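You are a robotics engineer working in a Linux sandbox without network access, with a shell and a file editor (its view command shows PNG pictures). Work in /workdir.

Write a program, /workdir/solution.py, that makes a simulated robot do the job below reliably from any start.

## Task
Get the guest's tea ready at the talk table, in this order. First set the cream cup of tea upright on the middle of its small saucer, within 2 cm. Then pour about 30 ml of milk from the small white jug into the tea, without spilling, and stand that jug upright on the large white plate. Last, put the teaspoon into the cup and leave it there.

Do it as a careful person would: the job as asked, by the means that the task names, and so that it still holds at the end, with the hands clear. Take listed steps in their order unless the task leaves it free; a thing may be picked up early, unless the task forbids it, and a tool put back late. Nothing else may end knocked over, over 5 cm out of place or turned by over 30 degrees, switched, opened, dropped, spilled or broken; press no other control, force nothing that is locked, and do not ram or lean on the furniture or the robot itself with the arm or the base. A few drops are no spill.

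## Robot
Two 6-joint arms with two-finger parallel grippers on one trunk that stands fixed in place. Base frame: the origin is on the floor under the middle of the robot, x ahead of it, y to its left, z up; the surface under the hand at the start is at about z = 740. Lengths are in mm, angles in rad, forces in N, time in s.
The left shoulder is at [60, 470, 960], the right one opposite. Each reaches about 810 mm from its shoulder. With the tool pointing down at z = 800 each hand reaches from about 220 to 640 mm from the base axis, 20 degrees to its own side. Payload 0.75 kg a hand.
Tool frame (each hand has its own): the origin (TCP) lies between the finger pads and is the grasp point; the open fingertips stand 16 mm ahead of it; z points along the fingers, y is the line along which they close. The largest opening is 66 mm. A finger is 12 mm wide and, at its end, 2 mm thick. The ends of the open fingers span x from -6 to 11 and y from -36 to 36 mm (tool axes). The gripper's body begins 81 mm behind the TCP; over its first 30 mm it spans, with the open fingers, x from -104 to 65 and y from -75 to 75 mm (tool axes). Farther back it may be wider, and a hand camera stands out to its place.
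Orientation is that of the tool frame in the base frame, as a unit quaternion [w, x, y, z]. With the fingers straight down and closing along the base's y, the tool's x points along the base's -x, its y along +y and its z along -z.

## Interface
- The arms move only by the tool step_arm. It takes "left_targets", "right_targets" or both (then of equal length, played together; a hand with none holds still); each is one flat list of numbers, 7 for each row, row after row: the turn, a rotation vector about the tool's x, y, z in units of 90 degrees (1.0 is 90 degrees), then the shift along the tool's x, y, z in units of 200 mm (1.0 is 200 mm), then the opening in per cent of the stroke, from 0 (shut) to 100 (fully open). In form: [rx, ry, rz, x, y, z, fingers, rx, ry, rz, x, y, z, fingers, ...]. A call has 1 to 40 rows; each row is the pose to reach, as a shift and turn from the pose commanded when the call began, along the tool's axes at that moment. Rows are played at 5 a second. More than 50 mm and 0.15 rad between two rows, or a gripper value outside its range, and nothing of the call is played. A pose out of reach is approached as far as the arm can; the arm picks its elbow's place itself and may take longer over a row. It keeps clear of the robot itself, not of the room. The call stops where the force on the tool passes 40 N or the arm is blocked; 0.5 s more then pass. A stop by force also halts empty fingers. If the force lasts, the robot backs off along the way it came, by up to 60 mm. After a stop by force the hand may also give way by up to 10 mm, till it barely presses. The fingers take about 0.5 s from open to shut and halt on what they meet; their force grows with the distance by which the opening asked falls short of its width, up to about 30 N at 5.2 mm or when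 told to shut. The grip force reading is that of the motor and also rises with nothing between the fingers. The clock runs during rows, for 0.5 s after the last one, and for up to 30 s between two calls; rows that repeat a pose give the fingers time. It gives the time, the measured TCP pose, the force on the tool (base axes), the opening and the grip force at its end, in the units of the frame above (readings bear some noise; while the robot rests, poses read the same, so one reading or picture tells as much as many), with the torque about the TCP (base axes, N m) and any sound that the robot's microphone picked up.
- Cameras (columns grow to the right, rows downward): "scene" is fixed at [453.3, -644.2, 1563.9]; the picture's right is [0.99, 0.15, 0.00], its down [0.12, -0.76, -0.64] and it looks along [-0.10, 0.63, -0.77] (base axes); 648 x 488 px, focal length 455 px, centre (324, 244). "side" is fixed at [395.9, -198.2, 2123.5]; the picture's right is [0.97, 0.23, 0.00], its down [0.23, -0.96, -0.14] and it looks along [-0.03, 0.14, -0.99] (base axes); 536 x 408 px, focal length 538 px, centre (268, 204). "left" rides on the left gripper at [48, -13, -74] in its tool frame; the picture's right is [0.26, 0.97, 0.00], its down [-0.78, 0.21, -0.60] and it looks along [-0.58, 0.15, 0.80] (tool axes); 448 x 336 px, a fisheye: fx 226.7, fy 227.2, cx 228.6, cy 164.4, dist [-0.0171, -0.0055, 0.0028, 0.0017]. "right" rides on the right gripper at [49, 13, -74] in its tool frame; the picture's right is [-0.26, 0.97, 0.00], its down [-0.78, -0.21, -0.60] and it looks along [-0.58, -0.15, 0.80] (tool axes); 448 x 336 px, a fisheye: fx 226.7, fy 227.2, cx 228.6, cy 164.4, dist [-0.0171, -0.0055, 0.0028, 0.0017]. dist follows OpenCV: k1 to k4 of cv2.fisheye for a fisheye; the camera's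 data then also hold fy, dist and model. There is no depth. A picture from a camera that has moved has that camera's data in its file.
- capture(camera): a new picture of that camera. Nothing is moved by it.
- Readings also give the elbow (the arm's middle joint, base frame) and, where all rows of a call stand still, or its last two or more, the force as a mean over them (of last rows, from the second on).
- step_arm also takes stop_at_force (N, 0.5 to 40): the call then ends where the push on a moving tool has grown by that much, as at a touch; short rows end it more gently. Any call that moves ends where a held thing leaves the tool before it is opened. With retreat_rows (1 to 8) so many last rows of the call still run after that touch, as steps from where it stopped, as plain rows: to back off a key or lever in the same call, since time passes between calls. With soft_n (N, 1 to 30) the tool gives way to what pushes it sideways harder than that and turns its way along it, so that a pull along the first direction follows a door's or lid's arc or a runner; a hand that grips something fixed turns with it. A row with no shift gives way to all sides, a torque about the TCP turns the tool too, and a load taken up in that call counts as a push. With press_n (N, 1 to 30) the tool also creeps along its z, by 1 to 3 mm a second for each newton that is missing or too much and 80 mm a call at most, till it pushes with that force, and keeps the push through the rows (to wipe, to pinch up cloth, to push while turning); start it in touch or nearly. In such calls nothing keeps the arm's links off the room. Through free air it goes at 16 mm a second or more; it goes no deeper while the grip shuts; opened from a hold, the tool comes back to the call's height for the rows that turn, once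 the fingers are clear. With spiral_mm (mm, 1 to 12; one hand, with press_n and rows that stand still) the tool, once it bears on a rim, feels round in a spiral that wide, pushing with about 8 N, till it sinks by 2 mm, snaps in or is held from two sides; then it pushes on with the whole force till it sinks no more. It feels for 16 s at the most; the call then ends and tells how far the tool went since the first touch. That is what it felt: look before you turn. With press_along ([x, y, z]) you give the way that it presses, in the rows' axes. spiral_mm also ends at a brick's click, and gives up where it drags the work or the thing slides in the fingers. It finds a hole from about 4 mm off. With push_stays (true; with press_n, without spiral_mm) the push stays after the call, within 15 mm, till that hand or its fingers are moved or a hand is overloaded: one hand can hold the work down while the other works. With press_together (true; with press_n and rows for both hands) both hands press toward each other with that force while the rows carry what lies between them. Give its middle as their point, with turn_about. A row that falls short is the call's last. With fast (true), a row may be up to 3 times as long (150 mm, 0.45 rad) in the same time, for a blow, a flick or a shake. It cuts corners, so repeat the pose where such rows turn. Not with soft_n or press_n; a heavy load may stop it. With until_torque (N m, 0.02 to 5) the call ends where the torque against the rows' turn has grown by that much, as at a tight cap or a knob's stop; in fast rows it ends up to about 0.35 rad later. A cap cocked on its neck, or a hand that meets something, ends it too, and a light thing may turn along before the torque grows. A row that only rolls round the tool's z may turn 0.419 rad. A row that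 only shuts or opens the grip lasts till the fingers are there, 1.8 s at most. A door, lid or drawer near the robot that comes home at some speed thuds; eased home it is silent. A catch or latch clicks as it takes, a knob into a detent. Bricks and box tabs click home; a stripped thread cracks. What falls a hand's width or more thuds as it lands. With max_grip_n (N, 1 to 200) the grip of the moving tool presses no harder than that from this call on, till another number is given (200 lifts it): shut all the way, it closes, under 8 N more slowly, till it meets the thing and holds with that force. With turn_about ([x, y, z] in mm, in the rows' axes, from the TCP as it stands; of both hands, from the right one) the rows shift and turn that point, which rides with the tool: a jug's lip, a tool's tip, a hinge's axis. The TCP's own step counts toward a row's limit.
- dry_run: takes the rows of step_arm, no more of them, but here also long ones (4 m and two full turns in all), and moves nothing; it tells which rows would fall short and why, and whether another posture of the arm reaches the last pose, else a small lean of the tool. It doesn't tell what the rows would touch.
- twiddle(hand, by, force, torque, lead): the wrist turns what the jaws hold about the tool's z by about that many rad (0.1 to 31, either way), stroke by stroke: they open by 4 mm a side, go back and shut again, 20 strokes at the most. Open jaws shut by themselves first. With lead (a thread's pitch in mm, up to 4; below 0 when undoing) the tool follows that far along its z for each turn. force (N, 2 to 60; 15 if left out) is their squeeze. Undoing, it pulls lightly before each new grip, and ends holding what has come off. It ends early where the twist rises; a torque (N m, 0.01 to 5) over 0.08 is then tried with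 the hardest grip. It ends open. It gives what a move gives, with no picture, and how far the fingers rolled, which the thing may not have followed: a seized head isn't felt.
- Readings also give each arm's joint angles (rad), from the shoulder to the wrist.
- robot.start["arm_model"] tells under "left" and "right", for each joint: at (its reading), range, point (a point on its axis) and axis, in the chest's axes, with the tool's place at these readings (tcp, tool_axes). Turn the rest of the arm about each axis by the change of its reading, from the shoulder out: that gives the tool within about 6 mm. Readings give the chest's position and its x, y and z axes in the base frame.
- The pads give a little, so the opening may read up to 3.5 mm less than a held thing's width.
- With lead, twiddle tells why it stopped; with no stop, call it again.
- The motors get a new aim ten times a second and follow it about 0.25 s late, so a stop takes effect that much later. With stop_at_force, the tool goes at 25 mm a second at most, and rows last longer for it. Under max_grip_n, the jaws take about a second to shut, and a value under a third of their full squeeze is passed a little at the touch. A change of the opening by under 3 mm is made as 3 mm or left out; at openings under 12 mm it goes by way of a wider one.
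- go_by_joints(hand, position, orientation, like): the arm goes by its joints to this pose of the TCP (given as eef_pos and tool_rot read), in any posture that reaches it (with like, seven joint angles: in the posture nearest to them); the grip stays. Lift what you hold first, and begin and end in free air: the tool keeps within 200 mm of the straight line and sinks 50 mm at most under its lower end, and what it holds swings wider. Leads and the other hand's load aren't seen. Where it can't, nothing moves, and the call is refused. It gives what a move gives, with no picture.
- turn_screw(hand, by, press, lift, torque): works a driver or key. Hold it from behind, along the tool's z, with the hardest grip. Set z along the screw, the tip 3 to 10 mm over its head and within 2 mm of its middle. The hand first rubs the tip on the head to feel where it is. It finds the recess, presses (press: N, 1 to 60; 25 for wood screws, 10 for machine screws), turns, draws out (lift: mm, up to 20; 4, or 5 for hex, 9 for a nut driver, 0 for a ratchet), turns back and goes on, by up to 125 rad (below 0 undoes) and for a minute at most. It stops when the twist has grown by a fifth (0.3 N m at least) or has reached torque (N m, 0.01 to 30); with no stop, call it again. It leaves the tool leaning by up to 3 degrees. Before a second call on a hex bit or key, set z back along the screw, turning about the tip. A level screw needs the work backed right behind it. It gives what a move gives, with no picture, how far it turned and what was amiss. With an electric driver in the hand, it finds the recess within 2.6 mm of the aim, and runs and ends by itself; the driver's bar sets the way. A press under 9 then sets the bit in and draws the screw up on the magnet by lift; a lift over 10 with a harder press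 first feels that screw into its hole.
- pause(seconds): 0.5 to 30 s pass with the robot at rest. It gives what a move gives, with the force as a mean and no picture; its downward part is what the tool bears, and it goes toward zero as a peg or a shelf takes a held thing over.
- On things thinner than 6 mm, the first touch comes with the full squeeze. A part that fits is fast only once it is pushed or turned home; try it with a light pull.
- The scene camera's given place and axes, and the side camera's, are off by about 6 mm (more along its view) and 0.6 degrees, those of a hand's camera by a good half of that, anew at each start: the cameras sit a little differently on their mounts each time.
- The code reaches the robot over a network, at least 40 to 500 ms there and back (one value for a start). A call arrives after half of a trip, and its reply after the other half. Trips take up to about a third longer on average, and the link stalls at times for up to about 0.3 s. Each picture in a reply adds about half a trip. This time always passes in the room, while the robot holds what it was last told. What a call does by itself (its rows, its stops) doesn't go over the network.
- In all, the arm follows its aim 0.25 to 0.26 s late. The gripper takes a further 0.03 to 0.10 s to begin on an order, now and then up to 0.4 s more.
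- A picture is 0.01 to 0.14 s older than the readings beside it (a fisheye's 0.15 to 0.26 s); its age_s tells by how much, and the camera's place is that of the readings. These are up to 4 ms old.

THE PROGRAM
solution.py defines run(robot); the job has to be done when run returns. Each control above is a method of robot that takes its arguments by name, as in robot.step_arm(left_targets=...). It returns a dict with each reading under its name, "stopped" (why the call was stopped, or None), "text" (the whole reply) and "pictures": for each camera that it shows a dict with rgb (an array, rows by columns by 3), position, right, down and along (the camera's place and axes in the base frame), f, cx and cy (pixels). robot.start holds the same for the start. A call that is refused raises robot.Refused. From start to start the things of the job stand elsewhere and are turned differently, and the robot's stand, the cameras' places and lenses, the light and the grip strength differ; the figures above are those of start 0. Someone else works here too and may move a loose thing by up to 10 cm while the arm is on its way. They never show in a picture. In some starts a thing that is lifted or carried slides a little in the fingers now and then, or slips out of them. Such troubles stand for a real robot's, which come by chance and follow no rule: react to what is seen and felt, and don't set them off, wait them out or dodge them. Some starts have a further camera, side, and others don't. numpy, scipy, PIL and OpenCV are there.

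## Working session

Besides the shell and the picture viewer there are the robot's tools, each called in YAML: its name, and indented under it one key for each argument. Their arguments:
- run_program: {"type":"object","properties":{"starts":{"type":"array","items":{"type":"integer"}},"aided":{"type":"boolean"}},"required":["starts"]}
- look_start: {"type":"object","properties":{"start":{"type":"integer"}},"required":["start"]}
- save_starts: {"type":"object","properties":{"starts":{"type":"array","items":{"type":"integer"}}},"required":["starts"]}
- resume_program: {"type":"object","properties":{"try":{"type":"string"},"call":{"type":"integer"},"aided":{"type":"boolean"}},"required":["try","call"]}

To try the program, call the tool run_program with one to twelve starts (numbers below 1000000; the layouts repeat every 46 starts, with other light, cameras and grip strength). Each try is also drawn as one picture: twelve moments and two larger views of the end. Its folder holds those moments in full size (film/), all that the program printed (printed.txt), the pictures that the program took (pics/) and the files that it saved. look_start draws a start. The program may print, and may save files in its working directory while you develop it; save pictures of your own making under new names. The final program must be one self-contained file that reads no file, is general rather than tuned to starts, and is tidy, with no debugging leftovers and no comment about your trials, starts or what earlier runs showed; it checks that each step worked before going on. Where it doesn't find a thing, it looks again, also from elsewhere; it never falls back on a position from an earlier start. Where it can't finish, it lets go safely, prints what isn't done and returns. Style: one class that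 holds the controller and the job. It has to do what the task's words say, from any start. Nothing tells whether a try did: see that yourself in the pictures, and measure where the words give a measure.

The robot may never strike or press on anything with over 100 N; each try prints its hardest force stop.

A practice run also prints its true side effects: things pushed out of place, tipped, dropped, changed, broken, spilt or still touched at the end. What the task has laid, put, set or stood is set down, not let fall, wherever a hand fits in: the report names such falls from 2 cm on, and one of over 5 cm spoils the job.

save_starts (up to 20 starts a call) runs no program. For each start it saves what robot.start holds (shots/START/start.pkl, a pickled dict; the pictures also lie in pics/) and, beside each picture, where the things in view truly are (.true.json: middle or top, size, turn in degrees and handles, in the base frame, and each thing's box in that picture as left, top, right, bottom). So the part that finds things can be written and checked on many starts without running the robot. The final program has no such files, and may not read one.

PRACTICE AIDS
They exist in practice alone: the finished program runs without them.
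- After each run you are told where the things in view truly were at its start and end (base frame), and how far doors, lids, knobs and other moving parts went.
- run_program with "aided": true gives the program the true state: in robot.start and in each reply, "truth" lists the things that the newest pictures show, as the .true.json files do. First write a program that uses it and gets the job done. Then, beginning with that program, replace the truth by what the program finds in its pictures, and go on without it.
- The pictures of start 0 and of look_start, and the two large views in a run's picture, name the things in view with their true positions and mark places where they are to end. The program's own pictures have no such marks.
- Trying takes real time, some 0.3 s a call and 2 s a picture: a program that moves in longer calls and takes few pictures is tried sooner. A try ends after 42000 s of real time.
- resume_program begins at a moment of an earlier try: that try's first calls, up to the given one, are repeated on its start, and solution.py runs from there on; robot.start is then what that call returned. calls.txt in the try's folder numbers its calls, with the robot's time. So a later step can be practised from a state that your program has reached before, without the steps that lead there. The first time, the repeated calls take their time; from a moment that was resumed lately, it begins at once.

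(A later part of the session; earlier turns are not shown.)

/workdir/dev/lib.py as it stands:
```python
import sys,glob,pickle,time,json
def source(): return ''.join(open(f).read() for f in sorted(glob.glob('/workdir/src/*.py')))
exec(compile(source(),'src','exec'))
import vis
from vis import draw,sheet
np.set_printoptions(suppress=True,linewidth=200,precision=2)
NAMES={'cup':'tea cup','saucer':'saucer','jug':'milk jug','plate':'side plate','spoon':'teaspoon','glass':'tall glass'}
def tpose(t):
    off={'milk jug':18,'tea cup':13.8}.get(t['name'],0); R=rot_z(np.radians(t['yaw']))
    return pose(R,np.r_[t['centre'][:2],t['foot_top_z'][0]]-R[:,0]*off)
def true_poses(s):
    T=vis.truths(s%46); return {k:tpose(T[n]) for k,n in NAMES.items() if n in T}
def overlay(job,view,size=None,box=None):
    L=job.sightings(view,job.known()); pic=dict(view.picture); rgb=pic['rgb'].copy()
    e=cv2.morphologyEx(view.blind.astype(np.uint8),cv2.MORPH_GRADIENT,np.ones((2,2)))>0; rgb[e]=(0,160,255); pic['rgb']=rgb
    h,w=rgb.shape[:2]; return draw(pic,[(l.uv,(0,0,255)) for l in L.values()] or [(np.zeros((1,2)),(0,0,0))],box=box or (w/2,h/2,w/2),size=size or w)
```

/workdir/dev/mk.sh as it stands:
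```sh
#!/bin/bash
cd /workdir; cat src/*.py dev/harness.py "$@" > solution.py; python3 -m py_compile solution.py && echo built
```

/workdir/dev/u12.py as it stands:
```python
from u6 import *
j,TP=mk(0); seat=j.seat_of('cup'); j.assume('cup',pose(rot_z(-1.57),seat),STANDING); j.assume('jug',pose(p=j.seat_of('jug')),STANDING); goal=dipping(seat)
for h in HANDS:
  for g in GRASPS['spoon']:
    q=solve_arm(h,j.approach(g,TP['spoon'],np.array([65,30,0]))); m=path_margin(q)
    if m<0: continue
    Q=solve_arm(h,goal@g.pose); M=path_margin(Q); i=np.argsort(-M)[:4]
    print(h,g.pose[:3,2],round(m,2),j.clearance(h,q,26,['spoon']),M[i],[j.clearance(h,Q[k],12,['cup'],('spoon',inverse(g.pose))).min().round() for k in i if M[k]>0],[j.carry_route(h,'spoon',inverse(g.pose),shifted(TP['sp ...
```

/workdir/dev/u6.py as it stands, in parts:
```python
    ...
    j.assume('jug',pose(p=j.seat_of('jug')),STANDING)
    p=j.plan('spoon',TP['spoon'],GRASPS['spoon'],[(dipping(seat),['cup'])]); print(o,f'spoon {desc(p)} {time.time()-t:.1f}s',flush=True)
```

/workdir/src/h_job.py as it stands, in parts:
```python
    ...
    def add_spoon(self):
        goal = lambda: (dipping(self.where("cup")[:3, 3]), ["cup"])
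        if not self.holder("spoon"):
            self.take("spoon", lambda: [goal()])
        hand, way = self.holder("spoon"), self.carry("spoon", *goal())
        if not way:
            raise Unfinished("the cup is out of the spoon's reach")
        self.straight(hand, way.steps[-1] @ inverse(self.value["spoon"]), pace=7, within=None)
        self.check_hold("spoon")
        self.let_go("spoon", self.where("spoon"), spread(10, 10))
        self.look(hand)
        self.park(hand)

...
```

```bash
cd /workdir/dev; export OMP_NUM_THREADS=1; sed -i 's/round(m,2)/m.round(2)/' u12.py; python3 u12.py
```

```text
left [-0.5   0.   -0.87] 0.25 [-12.93 -45.82 -53.4 ] [0.1  0.05 0.05 0.05] [np.float64(-9.0), np.float64(-9.0), np.float64(-19.0), np.float64(-9.0)] [False, True, False, True]
left [-0.5   0.   -0.87] 0.25 [ -3.59 -21.1  -28.88] [0.1  0.05 0.05 0.05] [np.float64(-5.0), np.float64(-5.0), np.float64(-4.0), np.float64(-5.0)] [False, True, False, True]
left [-0.34  0.   -0.94] 0.33 [ 10.18 -24.82 -39.99] [0.18 0.17 0.15 0.14] [np.float64(-5.0), np.float64(-5.0), np.float64(-4.0), np.float64(-5.0)] [False, True, False, True]
left [-0.34  0.   -0.94] 0.33 [ 13.1   -6.61 -16.19] [0.18 0.17 0.15 0.14] [np.float64(-5.0), np.float64(-5.0), np.float64(-4.0), np.float64(-5.0)] [True, True, False, True]
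left [-0.17  0.   -0.98] 0.26 [ 31.64  -3.36 -30.84] [0.24 0.24 0.21 0.21] [np.float64(-5.0), np.float64(-4.0), np.float64(-4.0), np.float64(-4.0)] [True, False, True, False]
left [-0.17  0.   -0.98] 0.26 [28.05  2.49 -0.21] [0.24 0.24 0.21 0.2 ] [np.float64(-5.0), np.float64(-4.0), np.float64(-4.0), np.float64(-5.0)] [True, True, True, True]
left [ 0.  0. -1.] 0.16 [ 50.8  15.8 -14.2] [0.29 0.28 0.25 0.25] [np.float64(-4.0), np.float64(-4.0), np.float64(-4.0), np.float64(-4.0)] [False, False, True, True]
left [ 0.  0. -1.] 0.16 [40.8 13.7 13.7] [0.29 0.28 0.25 0.24] [np.float64(-4.0), np.float64(-4.0), np.float64(-4.0), np.float64(-4.0)] [True, True, True, True]
right [-0.5   0.   -0.87] 0.26 [-12.93 -45.82 -53.4 ] [0.14 0.12 0.09 0.07] [np.float64(-9.0), np.float64(-9.0), np.float64(-19.0), np.float64(-19.0)] [True, True, True, True]
right [-0.5   0.   -0.87] 0.26 [ -3.59 -21.1  -28.88] [0.14 0.12 0.09 0.07] [np.float64(-5.0), np.float64(-5.0), np.float64(-4.0), np.float64(-4.0)] [False, True, False, True]
right [-0.34  0.   -0.94] 0.32 [ 10.18 -24.82 -39.99] [0.23 0.2  0.19 0.17] [np.float64(-5.0), np.float64(-5.0), np.float64(-4.0), np.float64(-4.0)] [True, True, True, True]
right [-0.34  0.   -0.94] 0.32 [ 13.1   -6.61 -16.19] [0.23 0.2  0.17 0.16] [np.float64(-5.0), np.float64(-5.0), np.float64(-4.0), np.float64(-4.0)] [False, True, True, False]
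right [-0.17  0.   -0.98] 0.37 [ 31.64  -3.36 -30.84] [0.29 0.28 0.27 0.25] [np.float64(-5.0), np.float64(-4.0), np.float64(-5.0), np.float64(-4.0)] [True, True, True, True]
right [-0.17  0.   -0.98] 0.37 [28.05  2.49 -0.21] [0.29 0.28 0.27 0.25] [np.float64(-5.0), np.float64(-4.0), np.float64(-5.0), np.float64(-4.0)] [False, False, True, True]
right [ 0.  0. -1.] 0.39 [ 50.8  15.8 -14.2] [0.33 0.33 0.32 0.31] [np.float64(-4.0), np.float64(-4.0), np.float64(-4.0), np.float64(-5.0)] [True, True, True, True]
right [ 0.  0. -1.] 0.39 [40.8 13.7 13.7] [0.33 0.33 0.32 0.31] [np.float64(-4.0), np.float64(-4.0), np.float64(-4.0), np.float64(-5.0)] [False, False, True, True]
right [ 0.17  0.   -0.98] 0.4 [55.44 29.75  3.81] [0.36 0.35 0.33 0.32] [np.float64(-4.0), np.float64(-4.0), np.float64(-4.0), np.float64(-5.0)] [True, True, True, True]
right [ 0.17  0.   -0.98] 0.4 [49.41 26.68 26.68] [0.36 0.35 0.33 0.32] [np.float64(-4.0), np.float64(-4.0), np.float64(-4.0), np.float64(-5.0)] [True, True, True, True]
right [ 0.34  0.   -0.94] 0.38 [60.89 41.26 18.38] [0.36 0.35 0.34 0.31] [np.float64(-4.0), np.float64(-4.0), np.float64(-4.0), np.float64(-5.0)] [True, True, True, True]
right [ 0.34  0.   -0.94] 0.38 [55.65 41.02 41.02] [0.36 0.35 0.34 0.31] [np.float64(-4.0), np.float64(-4.0), np.float64(-4.0), np.float64(-5.0)] [True, True, True, True]
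right [ 0.5   0.   -0.87] 0.35 [65.65 48.67 32.  ] [0.38 0.35 0.34 0.33] [np.float64(-4.0), np.float64(-4.0), np.float64(-4.0), np.float64(-4.0)] [True, True, True, True]
right [ 0.5   0.   -0.87] 0.35 [57.47 51.76 35.07] [0.38 0.35 0.34 0.33] [np.float64(-4.0), np.float64(-4.0), np.float64(-4.0), np.float64(-4.0)] [True, True, True, True]
```

```bash
cd /workdir; export OMP_NUM_THREADS=1; sed -i 's/goal = lambda: (dipping(self.where("cup")\[:3, 3\]), \["cup"\])/goal = lambda: (dipping(self.where("cup")[:3, 3]), ["cup", "saucer"])/' src/h_job.py; sed -i "s/\[(dipping(seat),\['cup'\])\]/[(dipping(seat),['cup','saucer'])]/" dev/u6.py; cd dev; python3 u6.py "range(18)" > /tmp/a 2>&1 & python3 u6.py "range(18,36)" > /tmp/b 2>&1; wait; cat /tmp/a /tmp/b | cut -c1-3,80-; cd ..; dev/mk.sh
```

```text
 0 spoon r s 180 p 90 m0.31           0.4s
 1 spoon r s 180 p 90 m0.23           0.2s
 2 spoon l s 180 p 90 m0.28           0.3s
 3 spoon r s 180 p 80 m0.32           0.3s
 4 spoon l s 180 p 90 m0.16           0.3s
 5 spoon r s 180 p 90 m0.20           0.2s
 6 spoon r s 180 p 90 m0.38           0.4s
 7 spoon r s 180 p 90 m0.12           0.2s
 8 spoon r s 180 p 90 m0.29           0.3s
 9 spoon l s 180 p 60 m0.07           0.3s
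10 spoon r s 180 p 90 m0.11           0.4s
11 spoon l s 180 p 80 m0.39           0.6s
12 spoon l s 180 p 90 m0.32           0.2s
13 spoon l s 180 p 90 m0.18           0.3s
14 spoon r s 180 p 90 m0.38           0.3s
15 spoon l s 180 p 80 m0.21           0.2s
16 spoon l s 180 p 80 m0.26           0.3s
17 spoon r s 180 p 70 m0.23           0.3s
18 spoon r s 180 p 80 m0.38           0.3s
19 spoon l s 180 p 70 m0.28           0.4s
20 spoon l s 180 p 90 m0.27           0.3s
21 spoon r s 180 p 80 m0.27           0.3s
22 spoon l s 180 p 90 m0.16           0.3s
23 spoon l s 180 p 90 m0.27           0.3s
24 spoon l s 180 p 90 m0.30           0.2s
25 spoon r s 180 p 70 m0.37           0.4s
26 spoon l s 180 p 80 m0.25           0.3s
27 spoon l s 180 p 90 m0.33           0.3s
28 spoon NONE                         0.4s
29 spoon r s 180 p 90 m0.46           0.4s
30 spoon r s 180 p 90 m0.37           0.5s
31 spoon r s 180 p 80 m0.25           0.3s
32 spoon r s 180 p 80 m0.30           0.4s
33 spoon l s 180 p 90 m0.31           0.3s
34 spoon l s 180 p 80 m0.29           0.4s
35 spoon l s 180 p 90 m0.23           0.6s
built
```

run_program:
  starts: [0,3]
  aided: true

```text
start 0: the program ran to its end; ended at 256 s after 127 calls; force stops 0; side effects: none; picture: runs/013_start0/film.png
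truly, at the start (base frame, mm): tea cup middle [474.0, 136.0, 777.0], turned -90.0 degrees; saucer middle [475.0, -15.0, 751.0], turned 10.0 degrees; milk jug middle [550.0, -186.0, 790.0], turned 90.0 degrees; side plate middle [303.0, -314.0, 750.0], turned -90.0 degrees; teaspoon middle [254.0, -26.0, 747.0], turned 145.0 degrees; mist colour leaf middle [450.0, 328.0, 742.0], turned to 0.0 degrees (shut 0.0, open 360.0); dove colour leaf middle [436.0, 338.0, 742.0], turned to 0.0 degrees (shut 0.0, open 360.0); salt colour leaf middle [466.0, 323.0, 742.0], turned to 0.0 degrees (shut 0.0, open 360.0); paper colour leaf middle [424.0, 351.0, 743.0], turned to 0.0 degrees (shut 0.0, open 360.0); cloud colour leaf middle [484.0, 322.0, 741.0], turned to 0.0 degrees (shut 0.0, open 360.0); cool whites fan deck cover middle [417.0, 368.0, 743.0], turned to 0.0 degrees (shut 0.0, open 360.0); cool whites fan deck middle [417.0, 368.0, 743.0], turned -165.0 degrees; frost colour leaf middle [500.0, 326.0, 741.0], turned to -0.0 degrees (shut 0.0, open 360.0); tall glass middle [646.0, -136.0, 815.0], turned -90.0 degrees; snow colour leaf middle [515.0, 335.0, 741.0], turned to -0.0 degrees (shut 0.0, open 360.0); salt colour leaf middle [307.0, 414.0, 747.0], turned to 0.0 degrees (shut 0.0, open 360.0)
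truly, at the end (base frame, mm): tea cup middle [487.0, -28.0, 782.0], turned -47.0 degrees; saucer middle [475.0, -15.0, 751.0], turned 10.0 degrees; milk jug middle [312.0, -296.0, 796.0], turned 60.0 degrees; side plate middle [303.0, -314.0, 750.0], turned -90.0 degrees; teaspoon middle [254.0, -26.0, 747.0], turned 145.0 degrees; mixed whites fan deck cover middle [307.0, 415.0, 747.0], turned to 0.0 degrees (shut 0.0, open 360.0); salt colour leaf middle [307.0, 414.0, 747.0], turned to 0.0 degrees (shut 0.0, open 360.0); cool whites fan deck cover middle [417.0, 368.0, 743.0], turned to 0.0 degrees (shut 0.0, open 360.0); paper colour leaf middle [424.0, 351.0, 743.0], turned to 0.0 degrees (shut 0.0, open 360.0); dove colour leaf middle [436.0, 338.0, 742.0], turned to 0.0 degrees (shut 0.0, open 360.0); mist colour leaf middle [450.0, 328.0, 742.0], turned to 0.0 degrees (shut 0.0, open 360.0); warm whites fan deck cover middle [389.0, 486.0, 744.0], turned to 0.0 degrees (shut 0.0, open 360.0); salt colour leaf middle [466.0, 323.0, 742.0], turned to 0.0 degrees (shut 0.0, open 360.0); ivory colour leaf middle [270.0, 507.0, 741.0], turned to -0.0 degrees (shut 0.0, open 360.0); warm whites fan deck middle [389.0, 486.0, 744.0], turned -24.0 degrees; cloud colour leaf middle [484.0, 322.0, 741.0], turned to 0.0 degrees (shut 0.0, open 360.0)
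truly, parts that move: mist colour leaf turns from 0 (shut) to 360 (open) degrees: 0 at the start, 0 to 0 on the way, 0 at the end; dove colour leaf turns from 0 (shut) to 360 (open) degrees: 0 at the start, 0 to 0 on the way, 0 at the end; salt colour leaf turns from 0 (shut) to 360 (open) degrees: 0 at the start, 0 to 0 on the way, 0 at the end; paper colour leaf turns from 0 (shut) to 360 (open) degrees: 0 at the start, 0 to 0 on the way, 0 at the end; cloud colour leaf turns from 0 (shut) to 360 (open) degrees: 0 at the start, 0 to 0 on the way, 0 at the end; cool whites fan deck cover turns from 0 (shut) to 360 (open) degrees: 0 at the start, 0 to 0 on the way, 0 at the end; frost colour leaf turns from 0 (shut) to 360 (open) degrees: -0 at the start, -0 to -0 on the way, -0 at the end; snow colour leaf turns from 0 (shut) to 360 (open) degrees: -0 at the start, -0 to -0 on the way, 0 at the end
Not done, as the spoon is out of reach: put the spoon into the cup.
poured 17.5 real 791s cpu 46s

start 3: the program ran to its end; ended at 432 s after 203 calls; force stops 0; side effects: none; picture: runs/013_start3/film.png
truly, at the start (base frame, mm): tea cup middle [408.0, 197.0, 777.0], turned -90.0 degrees; saucer middle [503.0, -10.0, 751.0], turned -94.0 degrees; milk jug middle [577.0, -299.0, 790.0], turned 18.0 degrees; side plate middle [338.0, -232.0, 750.0], turned -177.0 degrees; teaspoon middle [341.0, -2.0, 747.0], turned 7.0 degrees; tall glass middle [696.0, -136.0, 815.0], turned -90.0 degrees; dove colour leaf middle [486.0, 338.0, 742.0], turned to 0.0 degrees (shut 0.0, open 360.0); paper colour leaf middle [474.0, 351.0, 743.0], turned to 0.0 degrees (shut 0.0, open 360.0); mixed whites fan deck cover middle [357.0, 415.0, 747.0],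 turned to 0.0 degrees (shut 0.0, open 360.0); salt colour leaf middle [357.0, 415.0, 747.0], turned to 0.0 degrees (shut 0.0, open 360.0); mist colour leaf middle [500.0, 328.0, 742.0], turned to 0.0 degrees (shut 0.0, open 360.0); snow colour leaf middle [357.0, 415.0, 746.0], turned to 0.0 degrees (shut 0.0, open 360.0); chalk colour leaf middle [357.0, 415.0, 744.0], turned to 0.0 degrees (shut 0.0, open 360.0); almond colour leaf middle [357.0, 415.0, 743.0], turned to 0.0 degrees (shut 0.0, open 360.0); cool whites fan deck cover middle [467.0, 368.0, 743.0], turned to 0.0 degrees (shut 0.0, open 360.0); oat milk colour leaf middle [357.0, 415.0, 742.0], turned to 0.0 degrees (shut 0.0, open 360.0)
truly, at the end (base frame, mm): tea cup middle [517.0, -3.0, 782.0], turned 30.0 degrees; saucer middle [503.0, -10.0, 751.0], turned -94.0 degrees; milk jug middle [357.0, -231.0, 796.0], turned 1.0 degrees; side plate middle [338.0, -232.0, 750.0], turned -177.0 degrees; teaspoon middle [512.0, 19.0, 806.0], turned -104.0 degrees; mixed whites fan deck cover middle [357.0, 415.0, 747.0], turned to 0.0 degrees (shut 0.0, open 360.0); salt colour leaf middle [357.0, 415.0, 747.0], turned to 0.0 degrees (shut 0.0, open 360.0); ivory colour leaf middle [320.0, 507.0, 741.0], turned to -0.0 degrees (shut 0.0, open 360.0); cool whites fan deck cover middle [467.0, 368.0, 743.0], turned to 0.0 degrees (shut 0.0, open 360.0); paper colour leaf middle [474.0, 351.0, 743.0], turned to 0.0 degrees (shut 0.0, open 360.0); oat milk colour leaf middle [322.0, 526.0, 741.0], turned to -0.0 degrees (shut 0.0, open 360.0); dove colour leaf middle [486.0, 338.0, 742.0], turned to 0.0 degrees (shut 0.0, open 360.0); flyer middle [323.0, -563.0, 760.0], its own corners [[272.0, -457.0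, 760.0], [269.0, -667.0, 760.0], [374.0, -669.0, 760.0], [377.0, -459.0, 760.0]], 100% lying open; warm whites fan deck cover middle [439.0, 486.0, 744.0], turned to 0.0 degrees (shut 0.0, open 360.0); mist colour leaf middle [500.0, 328.0, 742.0], turned to 0.0 degrees (shut 0.0, open 360.0); warm whites fan deck middle [439.0, 486.0, 744.0], turned -24.0 degrees
truly, parts that move: dove colour leaf turns from 0 (shut) to 360 (open) degrees: 0 at the start, 0 to 0 on the way, 0 at the end; paper colour leaf turns from 0 (shut) to 360 (open) degrees: 0 at the start, 0 to 0 on the way, 0 at the end; mixed whites fan deck cover turns from 0 (shut) to 360 (open) degrees: 0 at the start, 0 to 0 on the way, 0 at the end; salt colour leaf turns from 0 (shut) to 360 (open) degrees: 0 at the start, 0 to 0 on the way, 0 at the end; mist colour leaf turns from 0 (shut) to 360 (open) degrees: 0 at the start, 0 to 0 on the way, 0 at the end; snow colour leaf turns from 0 (shut) to 360 (open) degrees: 0 at the start, 0 to 0 on the way, 0 at the end; chalk colour leaf turns from 0 (shut) to 360 (open) degrees: 0 at the start, 0 to 0 on the way, 0 at the end; almond colour leaf turns from 0 (shut) to 360 (open) degrees: 0 at the start, 0 to 0 on the way, 0 at the end
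HITCH 41 the saucer has moved
HITCH 48 the saucer has moved
poured 28.8 real 1119s cpu 57s
```

```bash
cd /workdir
cat runs/013_start0/trace.txt; ls -la --time-style=full-iso runs/013_start0 runs/013_start3 | grep -E "log.pkl|trace|film.png|calls"
```

```text
0 FOUND plate [ 311.6 -308.9  750. ] y175 t0.0 | d[8.6 5.1 0. ] y-90 t0
0 FOUND cup [484.7 145.6 776.5] y-91 t0.0 | d[10.7  9.6 -0.5] y-90 t0
0 FOUND saucer [485.5  -7.6 750. ] y172 t0.0 | d[10.5  7.4 -1. ] y10 t0
0 FOUND jug [ 558.8 -181.6  790. ] y91 t0.0 | d[ 8.8  4.4 -0. ] y90 t0
0 FOUND glass [ 651.7 -134.7  750. ] y170 t0.0 | d[  5.7   1.3 -65. ] y-90 t0
0 FOUND spoon [270.1 -31.6 747. ] y146 t0.0 | d[16.1 -5.6 -0. ] y145 t0
4 scene survey cup66 sau70 jug62 pla81 gla67 | cup [479.1 138.6 776.5] y-90 t0.0 | d[ 5.1  2.6 -0.5] y-90 t0 
6 left survey cup58 spo53 | cup [478.3 138.5 776.5] y-90 t0.0 | d[ 4.3  2.5 -0.5] y-90 t0 w65.9
8 right survey jug49 pla64 spo51 gla33 | cup [477.3 137.9 776.5] y-90 t0.0 | d[ 3.3  1.9 -0.5] y-90 t0 w65.9
10 scene confirm cup65 sau71 jug62 pla81 gla68 | cup [477.3 137.8 776.5] y-90 t0.0 | d[ 3.3  1.8 -0.5] y-90 t0 
12 scene confirm cup65 sau71 jug61 pla81 gla68 | cup [477.3 137.7 776.5] y-90 t0.0 | d[ 3.3  1.7 -0.5] y-90 t0 
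12 PICK cup left sector98 az-0 pitch60 xz-0.5 [0.28]
15 left confirm cup54 sau50 jug56 pla52 spo46 gla41 | cup [474.  137.8 776.5] y-90 t0.0 | d[ 0.   1.8 -0.5] y-90 t0 w65.9
23 left confirm cup55 sau21 jug51 spo47 gla47 | cup [474.1 137.6 776.5] y-90 t0.0 | d[ 0.1  1.6 -0.5] y-90 t0 w30.0
26 left pick cup39 sau8 jug56 spo17 gla36 | cup [474.3 137.4 776.5] y-90 t0.0 | d[ 0.3  1.4 -0.5] y-90 t0 w30.0
30 left check_hold cup51 jug47 spo10 | cup [471.4 142.7 801.4] y-92 t1.1 | d[0.4 1.7 0.4] y-96 t1 w4.2
34 left check_hold cup47 sau40 pla58 gla51 | cup [482.4 -25.7 802.7] y-45 t0.7 | d[ 1.4  1.3 -0.3] y-50 t1 w4.2
36 left confirm cup48 sau15 pla38 gla44 | cup [482.3 -26.5 803.4] y-45 t0.8 | d[1.3 0.5 0.4] y-50 t1 w4.2
38 scene confirm cup61 sau48 jug61 pla81 gla69 | cup [481.7 -26.3 802.3] y-46 t0.9 | d[ 0.7  0.7 -0.7] y-50 t1 
42 left check_hold cup50 sau31 | cup [485.1 -23.2 788.6] y-47 t0.6 | d[0.1 0.8 0.6] y-49 t0 w4.2
45 left check_hold cup49 sau10 jug15 | cup [487.8 -25.7 783.9] y-45 t0.4 | d[ 0.8  2.3 -0.1] y-47 t1 w4.2
50 left confirm cup61 sau9 gla34 | cup [487.3 -26.8 781.5] y-46 t0.2 | d[ 0.3  1.2 -0.5] y-47 t0 w65.9
53 scene confirm cup68 sau45 jug62 pla82 gla68 | cup [487.8 -26.5 781.6] y-46 t0.1 | d[ 0.8  1.5 -0.4] y-47 t0 
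53 PICK jug right sector48 az-50 pitch80 xz-0.2 [0.32, 0.32]
56 right confirm cup68 sau59 jug51 gla45 | jug [ 550.7 -185.7  789.8] y91 t0.0 | d[ 0.7  0.3 -0.2] y90 t0 w65.9
60 right confirm cup69 sau65 jug46 gla25 | jug [ 550.5 -185.9  789.8] y91 t0.0 | d[ 0.5  0.1 -0.2] y90 t0 w22.3
63 right pick cup75 sau78 jug40 gla29 | jug [ 550.5 -185.8  789.8] y91 t0.0 | d[ 0.5  0.2 -0.2] y90 t0 w22.3
67 right check_hold cup69 sau62 jug46 gla25 | jug [ 545.7 -188.5  812.3] y77 t3.9 | d[ 1.7 -0.5 -1.7] y77 t4 w3.8
72 right check_hold cup63 sau2 jug44 gla40 | jug [352.9  -0.6 816.3] y89 t1.0 | d[-0.1 -0.6 -0.7] y90 t1 w3.9
74 left pour_milk spo59 | jug [353.2  -0.2 816.4] y89 t0.9 | d[ 0.2 -0.2 -0.6] y90 t1 w65.9
74 TEA [58.57, 2.11] 154.3
78 right check_hold cup45 sau5 jug42 | jug [478.6  75.6 854.2] y90 t35.5 | d[ 0.6 -0.4 -0.8] y90 t35 w3.8
80 left pour_milk spo60 | jug [478.9  75.7 854.7] y90 t35.5 | d[ 0.9 -0.3 -0.3] y90 t35 w65.9
80 TEA [43.89, 0.75] 167.8
83 left pour_milk spo59 | jug [476.9  75.4 855.1] y89 t38.5 | d[ 0.9  0.4 -0.9] y90 t38 w65.9
83 TEA [44.99, 1.31] 172.3
86 left pour_milk spo62 | jug [477.5  73.9 858.6] y90 t40.8 | d[ 1.5 -0.1  0.6] y90 t40 w65.9
86 TEA [61.23, 1.15] 177.1
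89 left pour_milk spo60 | jug [477.1  73.1 861.5] y90 t43.6 | d[1.1 1.1 1.5] y90 t43 w65.9
89 TEA [63.5, 1.16] 182.1
92 left pour_milk spo56 | jug [477.6  72.3 860.2] y90 t44.3 | d[0.6 1.3 1.2] y90 t43 w65.9
92 TEA [51.63, 1.3] 186.1
95 left pour_milk spo57 | jug [478.5  71.1 862.6] y90 t47.2 | d[0.5 1.1 0.6] y90 t46 w65.9
95 TEA [56.29, 1.23] 191.1
98 left pour_milk spo58 | jug [478.   69.4 862.8] y90 t49.3 | d[1.  0.4 0.8] y90 t48 w65.9
98 TEA [64.46, 1.21] 196.2
102 left pour_milk jug12 spo59 | jug [352.2   3.7 818.7] y90 t0.9 | d[0.2 0.7 0.7] y90 t1 w65.9
102 TEA [62.11, 1.5] 211.1
104 right check_hold cup63 sau5 jug47 gla40 | jug [352.4   2.1 818. ] y90 t1.0 | d[ 0.4 -0.9 -1. ] y90 t0 w3.8
106 scene confirm cup68 sau49 jug63 pla77 spo58 gla70 | jug [352.    2.9 818.4] y90 t1.0 | d[-0.  -0.1 -0.6] y90 t0 
110 right check_hold jug49 pla63 spo16 gla42 | jug [ 314.3 -301.3  818.1] y62 t2.6 | d[ 2.3 -1.3  0.1] y62 t1 w3.9
112 right confirm jug49 pla64 spo14 gla45 | jug [ 313.6 -301.3  817.8] y62 t2.6 | d[ 1.6 -1.3 -0.2] y62 t1 w3.9
116 right check_hold jug47 pla72 spo16 gla52 | jug [ 311.1 -299.5  802.3] y60 t1.3 | d[ 1.1 -1.5 -0.7] y60 t2 w3.8
119 right check_hold jug45 pla72 spo15 gla54 | jug [ 313.5 -297.7  795.6] y60 t0.9 | d[ 1.5 -1.7 -1.4] y60 t1 w3.6
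124 right confirm cup55 sau29 jug54 pla38 spo49 gla28 | jug [ 313.2 -296.6  796.3] y60 t0.5 | d[ 1.2 -0.6  0.3] y60 t0 w65.8
127 scene confirm cup68 sau48 jug69 pla76 gla70 | jug [ 313.3 -296.7  796.2] y60 t0.4 | d[ 1.3 -0.7  0.2] y60 t0 
127 FOUND spoon [200.8 100.5 747. ] y-85 t0.0 | d[-53.2 126.5   0. ] y145 t0
-rw-r--r--  1 agent agent     2365 1970-01-01 00:00:00.000000000 +0000 calls.txt
-rw-r--r--  1 agent agent  1195791 1970-01-01 00:00:00.000000000 +0000 film.png
-rw-r--r--  1 agent agent 26839768 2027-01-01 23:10:28.511671564 +0000 log.pkl
-rw-r--r--  1 agent agent     5028 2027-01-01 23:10:28.467671562 +0000 trace.txt
-rw-r--r--  1 agent agent     3900 1970-01-01 00:00:00.000000000 +0000 calls.txt
-rw-r--r--  1 agent agent  1253423 1970-01-01 00:00:00.000000000 +0000 film.png
-rw-r--r--  1 agent agent 37654840 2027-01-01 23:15:55.815683526 +0000 log.pkl
-rw-r--r--  1 agent agent     7661 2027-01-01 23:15:45.751683158 +0000 trace.txt
```

```bash
cd /workdir; cat runs/013_start3/trace.txt
```

```text
0 FOUND plate [ 344.9 -239.9  750. ] y172 t0.0 | d[ 6.9 -7.9  0. ] y-177 t0
0 FOUND cup [416.9 191.1 776.5] y-90 t0.0 | d[ 8.9 -5.9 -0.5] y-90 t0
0 FOUND saucer [511.6 -17.2 750. ] y172 t0.0 | d[ 8.6 -7.2 -1. ] y-94 t0
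0 FOUND jug [ 584.5 -309.5  790. ] y15 t0.0 | d[  7.5 -10.5  -0. ] y18 t0
0 FOUND glass [ 701.9 -136.5  750.1] y177 t0.0 | d[  5.9  -0.5 -64.9] y-90 t0
0 FOUND spoon [346.1  -3.5 747. ] y8 t0.0 | d[ 5.1 -1.5  0. ] y7 t0
4 scene survey cup71 sau63 jug60 pla77 spo78 gla65 | cup [412.2 196.2 776.5] y-90 t0.0 | d[ 4.2 -0.8 -0.5] y-90 t0 
6 left survey cup69 pla59 spo67 | cup [411.3 196.6 776.5] y-90 t0.0 | d[ 3.3 -0.4 -0.5] y-90 t0 w66.0
8 right survey jug51 pla79 spo65 gla36 | cup [411.7 197.3 776.5] y-90 t0.0 | d[ 3.7  0.3 -0.5] y-90 t0 w66.0
10 scene confirm cup71 sau63 jug60 pla75 spo78 gla67 | cup [411.6 197.4 776.5] y-90 t0.0 | d[ 3.6  0.4 -0.5] y-90 t0 
12 scene confirm cup71 sau63 jug60 pla75 spo78 gla67 | cup [411.6 197.4 776.5] y-90 t0.0 | d[ 3.6  0.4 -0.5] y-90 t0 
12 PICK cup left sector58 az-40 pitch60 xz0.5 [0.25]
15 left confirm cup69 sau77 | cup [410.1 197.6 776.5] y-90 t0.0 | d[ 2.1  0.6 -0.5] y-90 t0 w66.0
23 left confirm cup70 sau82 | cup [409.6 197.8 776.5] y-90 t0.0 | d[ 1.6  0.8 -0.5] y-90 t0 w30.0
27 left pick cup60 sau80 | cup [409.6 197.8 776.5] y-90 t0.0 | d[ 1.6  0.8 -0.5] y-90 t0 w30.0
31 left check_hold cup61 sau84 | cup [411.1 200.9 799.5] y-94 t3.0 | d[ 2.1  1.9 -0.5] y-95 t4 w6.0
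38 left check_hold cup62 sau13 pla60 spo58 | cup [516.5  -1.3 803. ] y30 t0.8 | d[1.5 0.7 1. ] y30 t1 w6.0
40 left confirm cup62 sau13 pla64 spo57 | cup [516.5  -0.9 801.9] y30 t0.9 | d[ 1.5  1.1 -0.1] y30 t1 w6.0
40 FOUND saucer [499.7 -92.2 750. ] y171 t0.0 | d[ -3.3 -82.2  -1. ] y-94 t0
40 HITCH the saucer has moved
42 scene confirm cup64 sau5 jug60 pla62 gla68 | cup [517.   -0.1 801.1] y30 t0.7 | d[2.  1.9 0.1] y30 t1 
42 FOUND saucer [506.3  -8.1 750. ] y172 t0.0 | d[ 3.3  1.9 -1. ] y-94 t0
45 left check_hold cup61 sau14 pla64 spo66 | cup [517.9  -1.6 803.4] y30 t0.1 | d[1.9 1.4 0.4] y30 t0 w6.0
47 left confirm cup62 sau18 pla60 spo56 | cup [518.3  -1.8 804. ] y30 t0.2 | d[1.3 1.2 1. ] y30 t0 w6.0
47 FOUND saucer [504.6 -93.4 750. ] y172 t0.0 | d[  1.6 -83.4  -1. ] y-94 t0
47 HITCH the saucer has moved
49 scene confirm cup65 sau6 jug60 pla61 gla68 | cup [518.6  -1.8 803. ] y30 t0.2 | d[1.6 1.2 0. ] y30 t0 
49 FOUND saucer [506.2  -7.9 750. ] y172 t0.0 | d[ 3.2  2.1 -1. ] y-94 t0
52 left check_hold cup61 sau16 pla60 spo63 | cup [516.7   1.  803.1] y30 t0.5 | d[1.7 2.  0.1] y30 t1 w6.0
54 left confirm cup62 sau19 pla63 spo59 | cup [516.6   1.1 804. ] y30 t0.5 | d[ 1.6  1.1 -0. ] y30 t0 w6.0
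56 scene confirm cup68 sau63 jug61 pla62 gla69 | cup [517.5   1.7 805. ] y30 t0.3 | d[ 2.5  1.7 -0. ] y30 t0 
59 left check_hold cup60 sau14 pla64 spo58 | cup [517.7   0.4 788.8] y30 t0.4 | d[ 1.7  2.4 -0.2] y30 t0 w6.0
62 left check_hold cup60 sau14 pla61 spo47 | cup [518.8  -0.5 781.9] y30 t0.1 | d[ 1.8  1.5 -0.1] y30 t0 w6.0
67 left confirm cup67 sau12 jug62 spo71 gla29 | cup [519.3  -0.8 781.5] y30 t0.2 | d[ 2.3  2.2 -0.5] y30 t0 w66.0
71 scene confirm cup71 sau51 jug59 pla75 spo78 gla69 | cup [519.2  -0.8 781.5] y30 t0.2 | d[ 2.2  2.2 -0.5] y30 t0 
71 PICK jug right sector-76 az10 pitch80 xz-0.2 [0.19, 0.41]
74 right confirm cup69 sau54 jug60 gla53 | jug [ 580.5 -296.4  789.9] y17 t0.0 | d[ 3.5  2.6 -0.1] y18 t0 w66.0
79 right confirm sau60 jug62 | jug [ 580.4 -296.2  790. ] y17 t0.0 | d[ 3.4  2.8 -0. ] y18 t0 w21.5
86 right pick jug54 | jug [ 580.4 -296.2  790. ] y17 t0.0 | d[ 3.4  2.8 -0. ] y18 t0 w21.5
91 right check_hold sau62 jug60 | jug [ 583.5 -298.   817.3] y15 t2.9 | d[2.5 3.  0.3] y16 t4 w3.5
95 right check_hold cup71 sau57 jug56 gla18 | jug [ 524.3 -134.   814.7] y-0 t1.3 | d[2.3 2.  0.7] y0 t2 w3.5
99 left pour_milk cup69 sau49 jug57 pla73 gla39 | jug [ 524.9 -132.   814.7] y-0 t1.2 | d[2.9 3.  0.7] y0 t2 w66.0
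99 TEA [44.43, 50.51] 212.1
103 right check_hold cup72 jug51 gla54 | jug [601.8  -8.3 852.7] y-0 t35.5 | d[ 2.8  2.7 -1.3] y1 t35 w3.5
105 left pour_milk cup53 sau47 jug48 pla73 | jug [601.4  -8.  854. ] y-0 t35.4 | d[2.4 3.  0. ] y1 t35 w66.0
105 TEA [44.38, 42.59] 226.1
108 left pour_milk cup58 sau47 jug62 pla73 | jug [599.1  -7.6 857. ] y0 t38.2 | d[2.1 2.4 0. ] y1 t38 w66.0
108 TEA [45.09, 38.08] 230.8
111 left pour_milk cup61 sau48 jug60 pla79 | jug [597.4  -6.3 857.8] y0 t40.9 | d[ 2.4  1.7 -0.2] y1 t41 w66.0
111 TEA [44.48, 40.76] 235.5
114 left pour_milk cup56 sau49 jug58 pla80 | jug [595.   -6.2 861.2] y0 t43.5 | d[ 1.   2.8 -0.8] y1 t44 w66.0
114 TEA [44.45, 38.74] 240.5
117 left pour_milk cup47 sau35 jug60 pla63 | jug [595.3  -7.1 861.4] y-0 t46.1 | d[2.3 1.9 0.4] y1 t46 w66.0
117 TEA [45.61, 39.9] 245.4
120 left pour_milk cup57 sau50 jug60 pla78 | jug [591.9  -6.5 859.3] y1 t48.1 | d[ 1.9  2.5 -0.7] y2 t48 w66.0
120 TEA [44.56, 44.35] 250.3
123 left pour_milk cup51 sau48 jug60 pla76 | jug [591.3  -6.2 858.6] y1 t51.0 | d[ 1.3  1.8 -0.4] y1 t51 w66.0
123 TEA [44.25, 40.63] 255.1
126 left pour_milk cup51 sau47 jug58 pla79 | jug [593.   -6.9 864.2] y-0 t53.2 | d[ 1.   2.1 -0.8] y1 t53 w66.0
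126 TEA [44.67, 35.97] 260.0
129 left pour_milk cup52 sau46 jug60 pla82 | jug [590.7  -7.8 862.1] y-0 t55.6 | d[0.7 2.2 0.1] y1 t56 w66.0
129 TEA [46.47, 32.92] 264.7
132 left pour_milk cup51 sau47 jug49 pla79 | jug [589.   -8.3 861.4] y-0 t58.1 | d[ 1.   1.7 -0.6] y1 t58 w66.0
132 TEA [46.67, 15.18] 269.2
135 left pour_milk cup50 sau45 jug44 pla83 | jug [589.8  -8.2 864.3] y0 t61.1 | d[ 0.8  1.8 -0.7] y2 t61 w66.0
135 TEA [49.54, 46.82] 273.7
138 left pour_milk cup51 sau46 jug51 pla82 | jug [589.   -7.9 864.3] y-0 t61.7 | d[ 1.   1.1 -0.7] y1 t62 w66.0
138 TEA [50.99, 71.36] 277.4
142 left pour_milk cup57 sau48 jug62 pla70 gla36 | jug [ 526.4 -130.6  818.5] y0 t0.5 | d[ 2.4  2.4 -0.5] y1 t0 w66.0
142 TEA [50.26, 75.89] 294.8
144 right check_hold cup52 sau57 jug56 gla13 | jug [ 527.2 -131.   819.1] y0 t1.0 | d[3.2 2.  0.1] y1 t0 w3.5
148 scene confirm cup69 sau48 jug55 pla79 spo76 gla68 | jug [ 527.3 -131.9  817.2] y0 t0.7 | d[ 3.3  1.1 -0.8] y0 t0 
151 right check_hold cup58 sau50 jug55 pla66 spo56 | jug [ 357.4 -231.1  818.8] y-1 t0.3 | d[2.4 0.9 0.8] y0 t1 w3.5
153 right confirm cup50 sau23 jug56 pla63 spo38 | jug [ 356.8 -231.5  818.3] y-1 t0.4 | d[1.8 1.5 0.3] y0 t0 w3.5
157 right check_hold cup61 sau46 jug55 pla64 spo53 | jug [ 358.2 -231.2  803.7] y-0 t0.3 | d[2.2 0.8 0.7] y1 t1 w3.5
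160 right check_hold cup61 sau46 jug55 pla60 spo54 | jug [ 359.7 -229.8  796.9] y-0 t0.4 | d[2.7 1.2 0.9] y1 t0 w3.5
165 right confirm jug62 pla63 spo59 gla27 | jug [ 359.6 -229.3  796.1] y0 t0.6 | d[2.6 1.7 0.1] y1 t0 w66.0
168 scene confirm cup66 sau50 jug64 pla78 spo77 gla70 | jug [ 359.5 -229.3  796.1] y0 t0.6 | d[2.5 1.7 0.1] y1 t0 
168 PICK spoon right sector180 az0 pitch80 xz-0.2 [0.31]
172 right confirm cup67 sau56 jug54 pla77 spo66 gla54 | spoon [342.6  -0.5 746.9] y8 t0.0 | d[ 1.6  1.5 -0.1] y7 t0 w66.0
180 right confirm cup69 sau69 jug59 pla67 spo66 gla40 | spoon [342.5  -0.6 746.9] y8 t0.0 | d[ 1.5  1.4 -0.1] y7 t0 w26.0
183 right pick cup48 sau71 jug53 pla46 spo51 gla36 | spoon [342.5  -0.5 746.9] y8 t0.0 | d[ 1.5  1.5 -0.1] y7 t0 w26.0
188 right check_hold cup58 sau23 jug70 pla50 spo73 | spoon [342.2   2.9 778. ] y8 t1.0 | d[ 1.2  1.9 -0. ] y7 t1 w7.0
193 right check_hold cup50 sau11 spo77 | spoon [506.9  -4.9 902.6] y-107 t75.5 | d[ 0.9  1.1 -0.4] y-107 t75 w7.0
196 right check_hold cup54 sau12 spo74 | spoon [507.1  -8.8 824.4] y-100 t62.8 | d[ 1.1 -4.8  2.4] y-105 t74 w7.0
201 right add_spoon cup68 sau18 spo72 | spoon [510.    8.3 814.7] y-104 t46.0 | d[ -2.  -10.7   8.7] y-104 t53 w66.0
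```

```bash
cd /workdir && wc -l src/*.py dev/*.py
```

```text
   119 src/a_geom.py
   180 src/b_vision.py
    97 src/c_shapes.py
   147 src/d_arm.py
    80 src/d_grips.py
   305 src/e_estimate.py
    80 src/e_find.py
   170 src/f_motion.py
    75 src/g_plan.py
   197 src/h_job.py
   106 dev/bundle.py
    64 dev/bundle2.py
    96 dev/core.py
    12 dev/crop.py
    18 dev/e1.py
    24 dev/e2.py
    13 dev/e3.py
    48 dev/harness.py
    16 dev/lib.py
    11 dev/mont.py
    12 dev/moves.py
    30 dev/shapes_dev.py
     8 dev/sheet.py
    15 dev/show.py
     9 dev/showlog.py
    16 dev/t1.py
    13 dev/t10.py
    24 dev/t2.py
    14 dev/t3.py
     7 dev/t4.py
    29 dev/t5.py
    24 dev/t6.py
    28 dev/t7.py
    42 dev/t8.py
    15 dev/t9.py
    13 dev/tab.py
    15 dev/u1.py
     9 dev/u10.py
    10 dev/u11.py
     8 dev/u12.py
    11 dev/u2.py
     9 dev/u2b.py
    11 dev/u3.py
    44 dev/u4.py
    17 dev/u5.py
    18 dev/u6.py
    17 dev/u7.py
    22 dev/u8.py
    20 dev/u9.py
    83 dev/vis.py
    15 dev/x1.py
    26 dev/x2.py
    17 dev/x3.py
    29 dev/x4.py
    22 dev/x5.py
  2560 total
```

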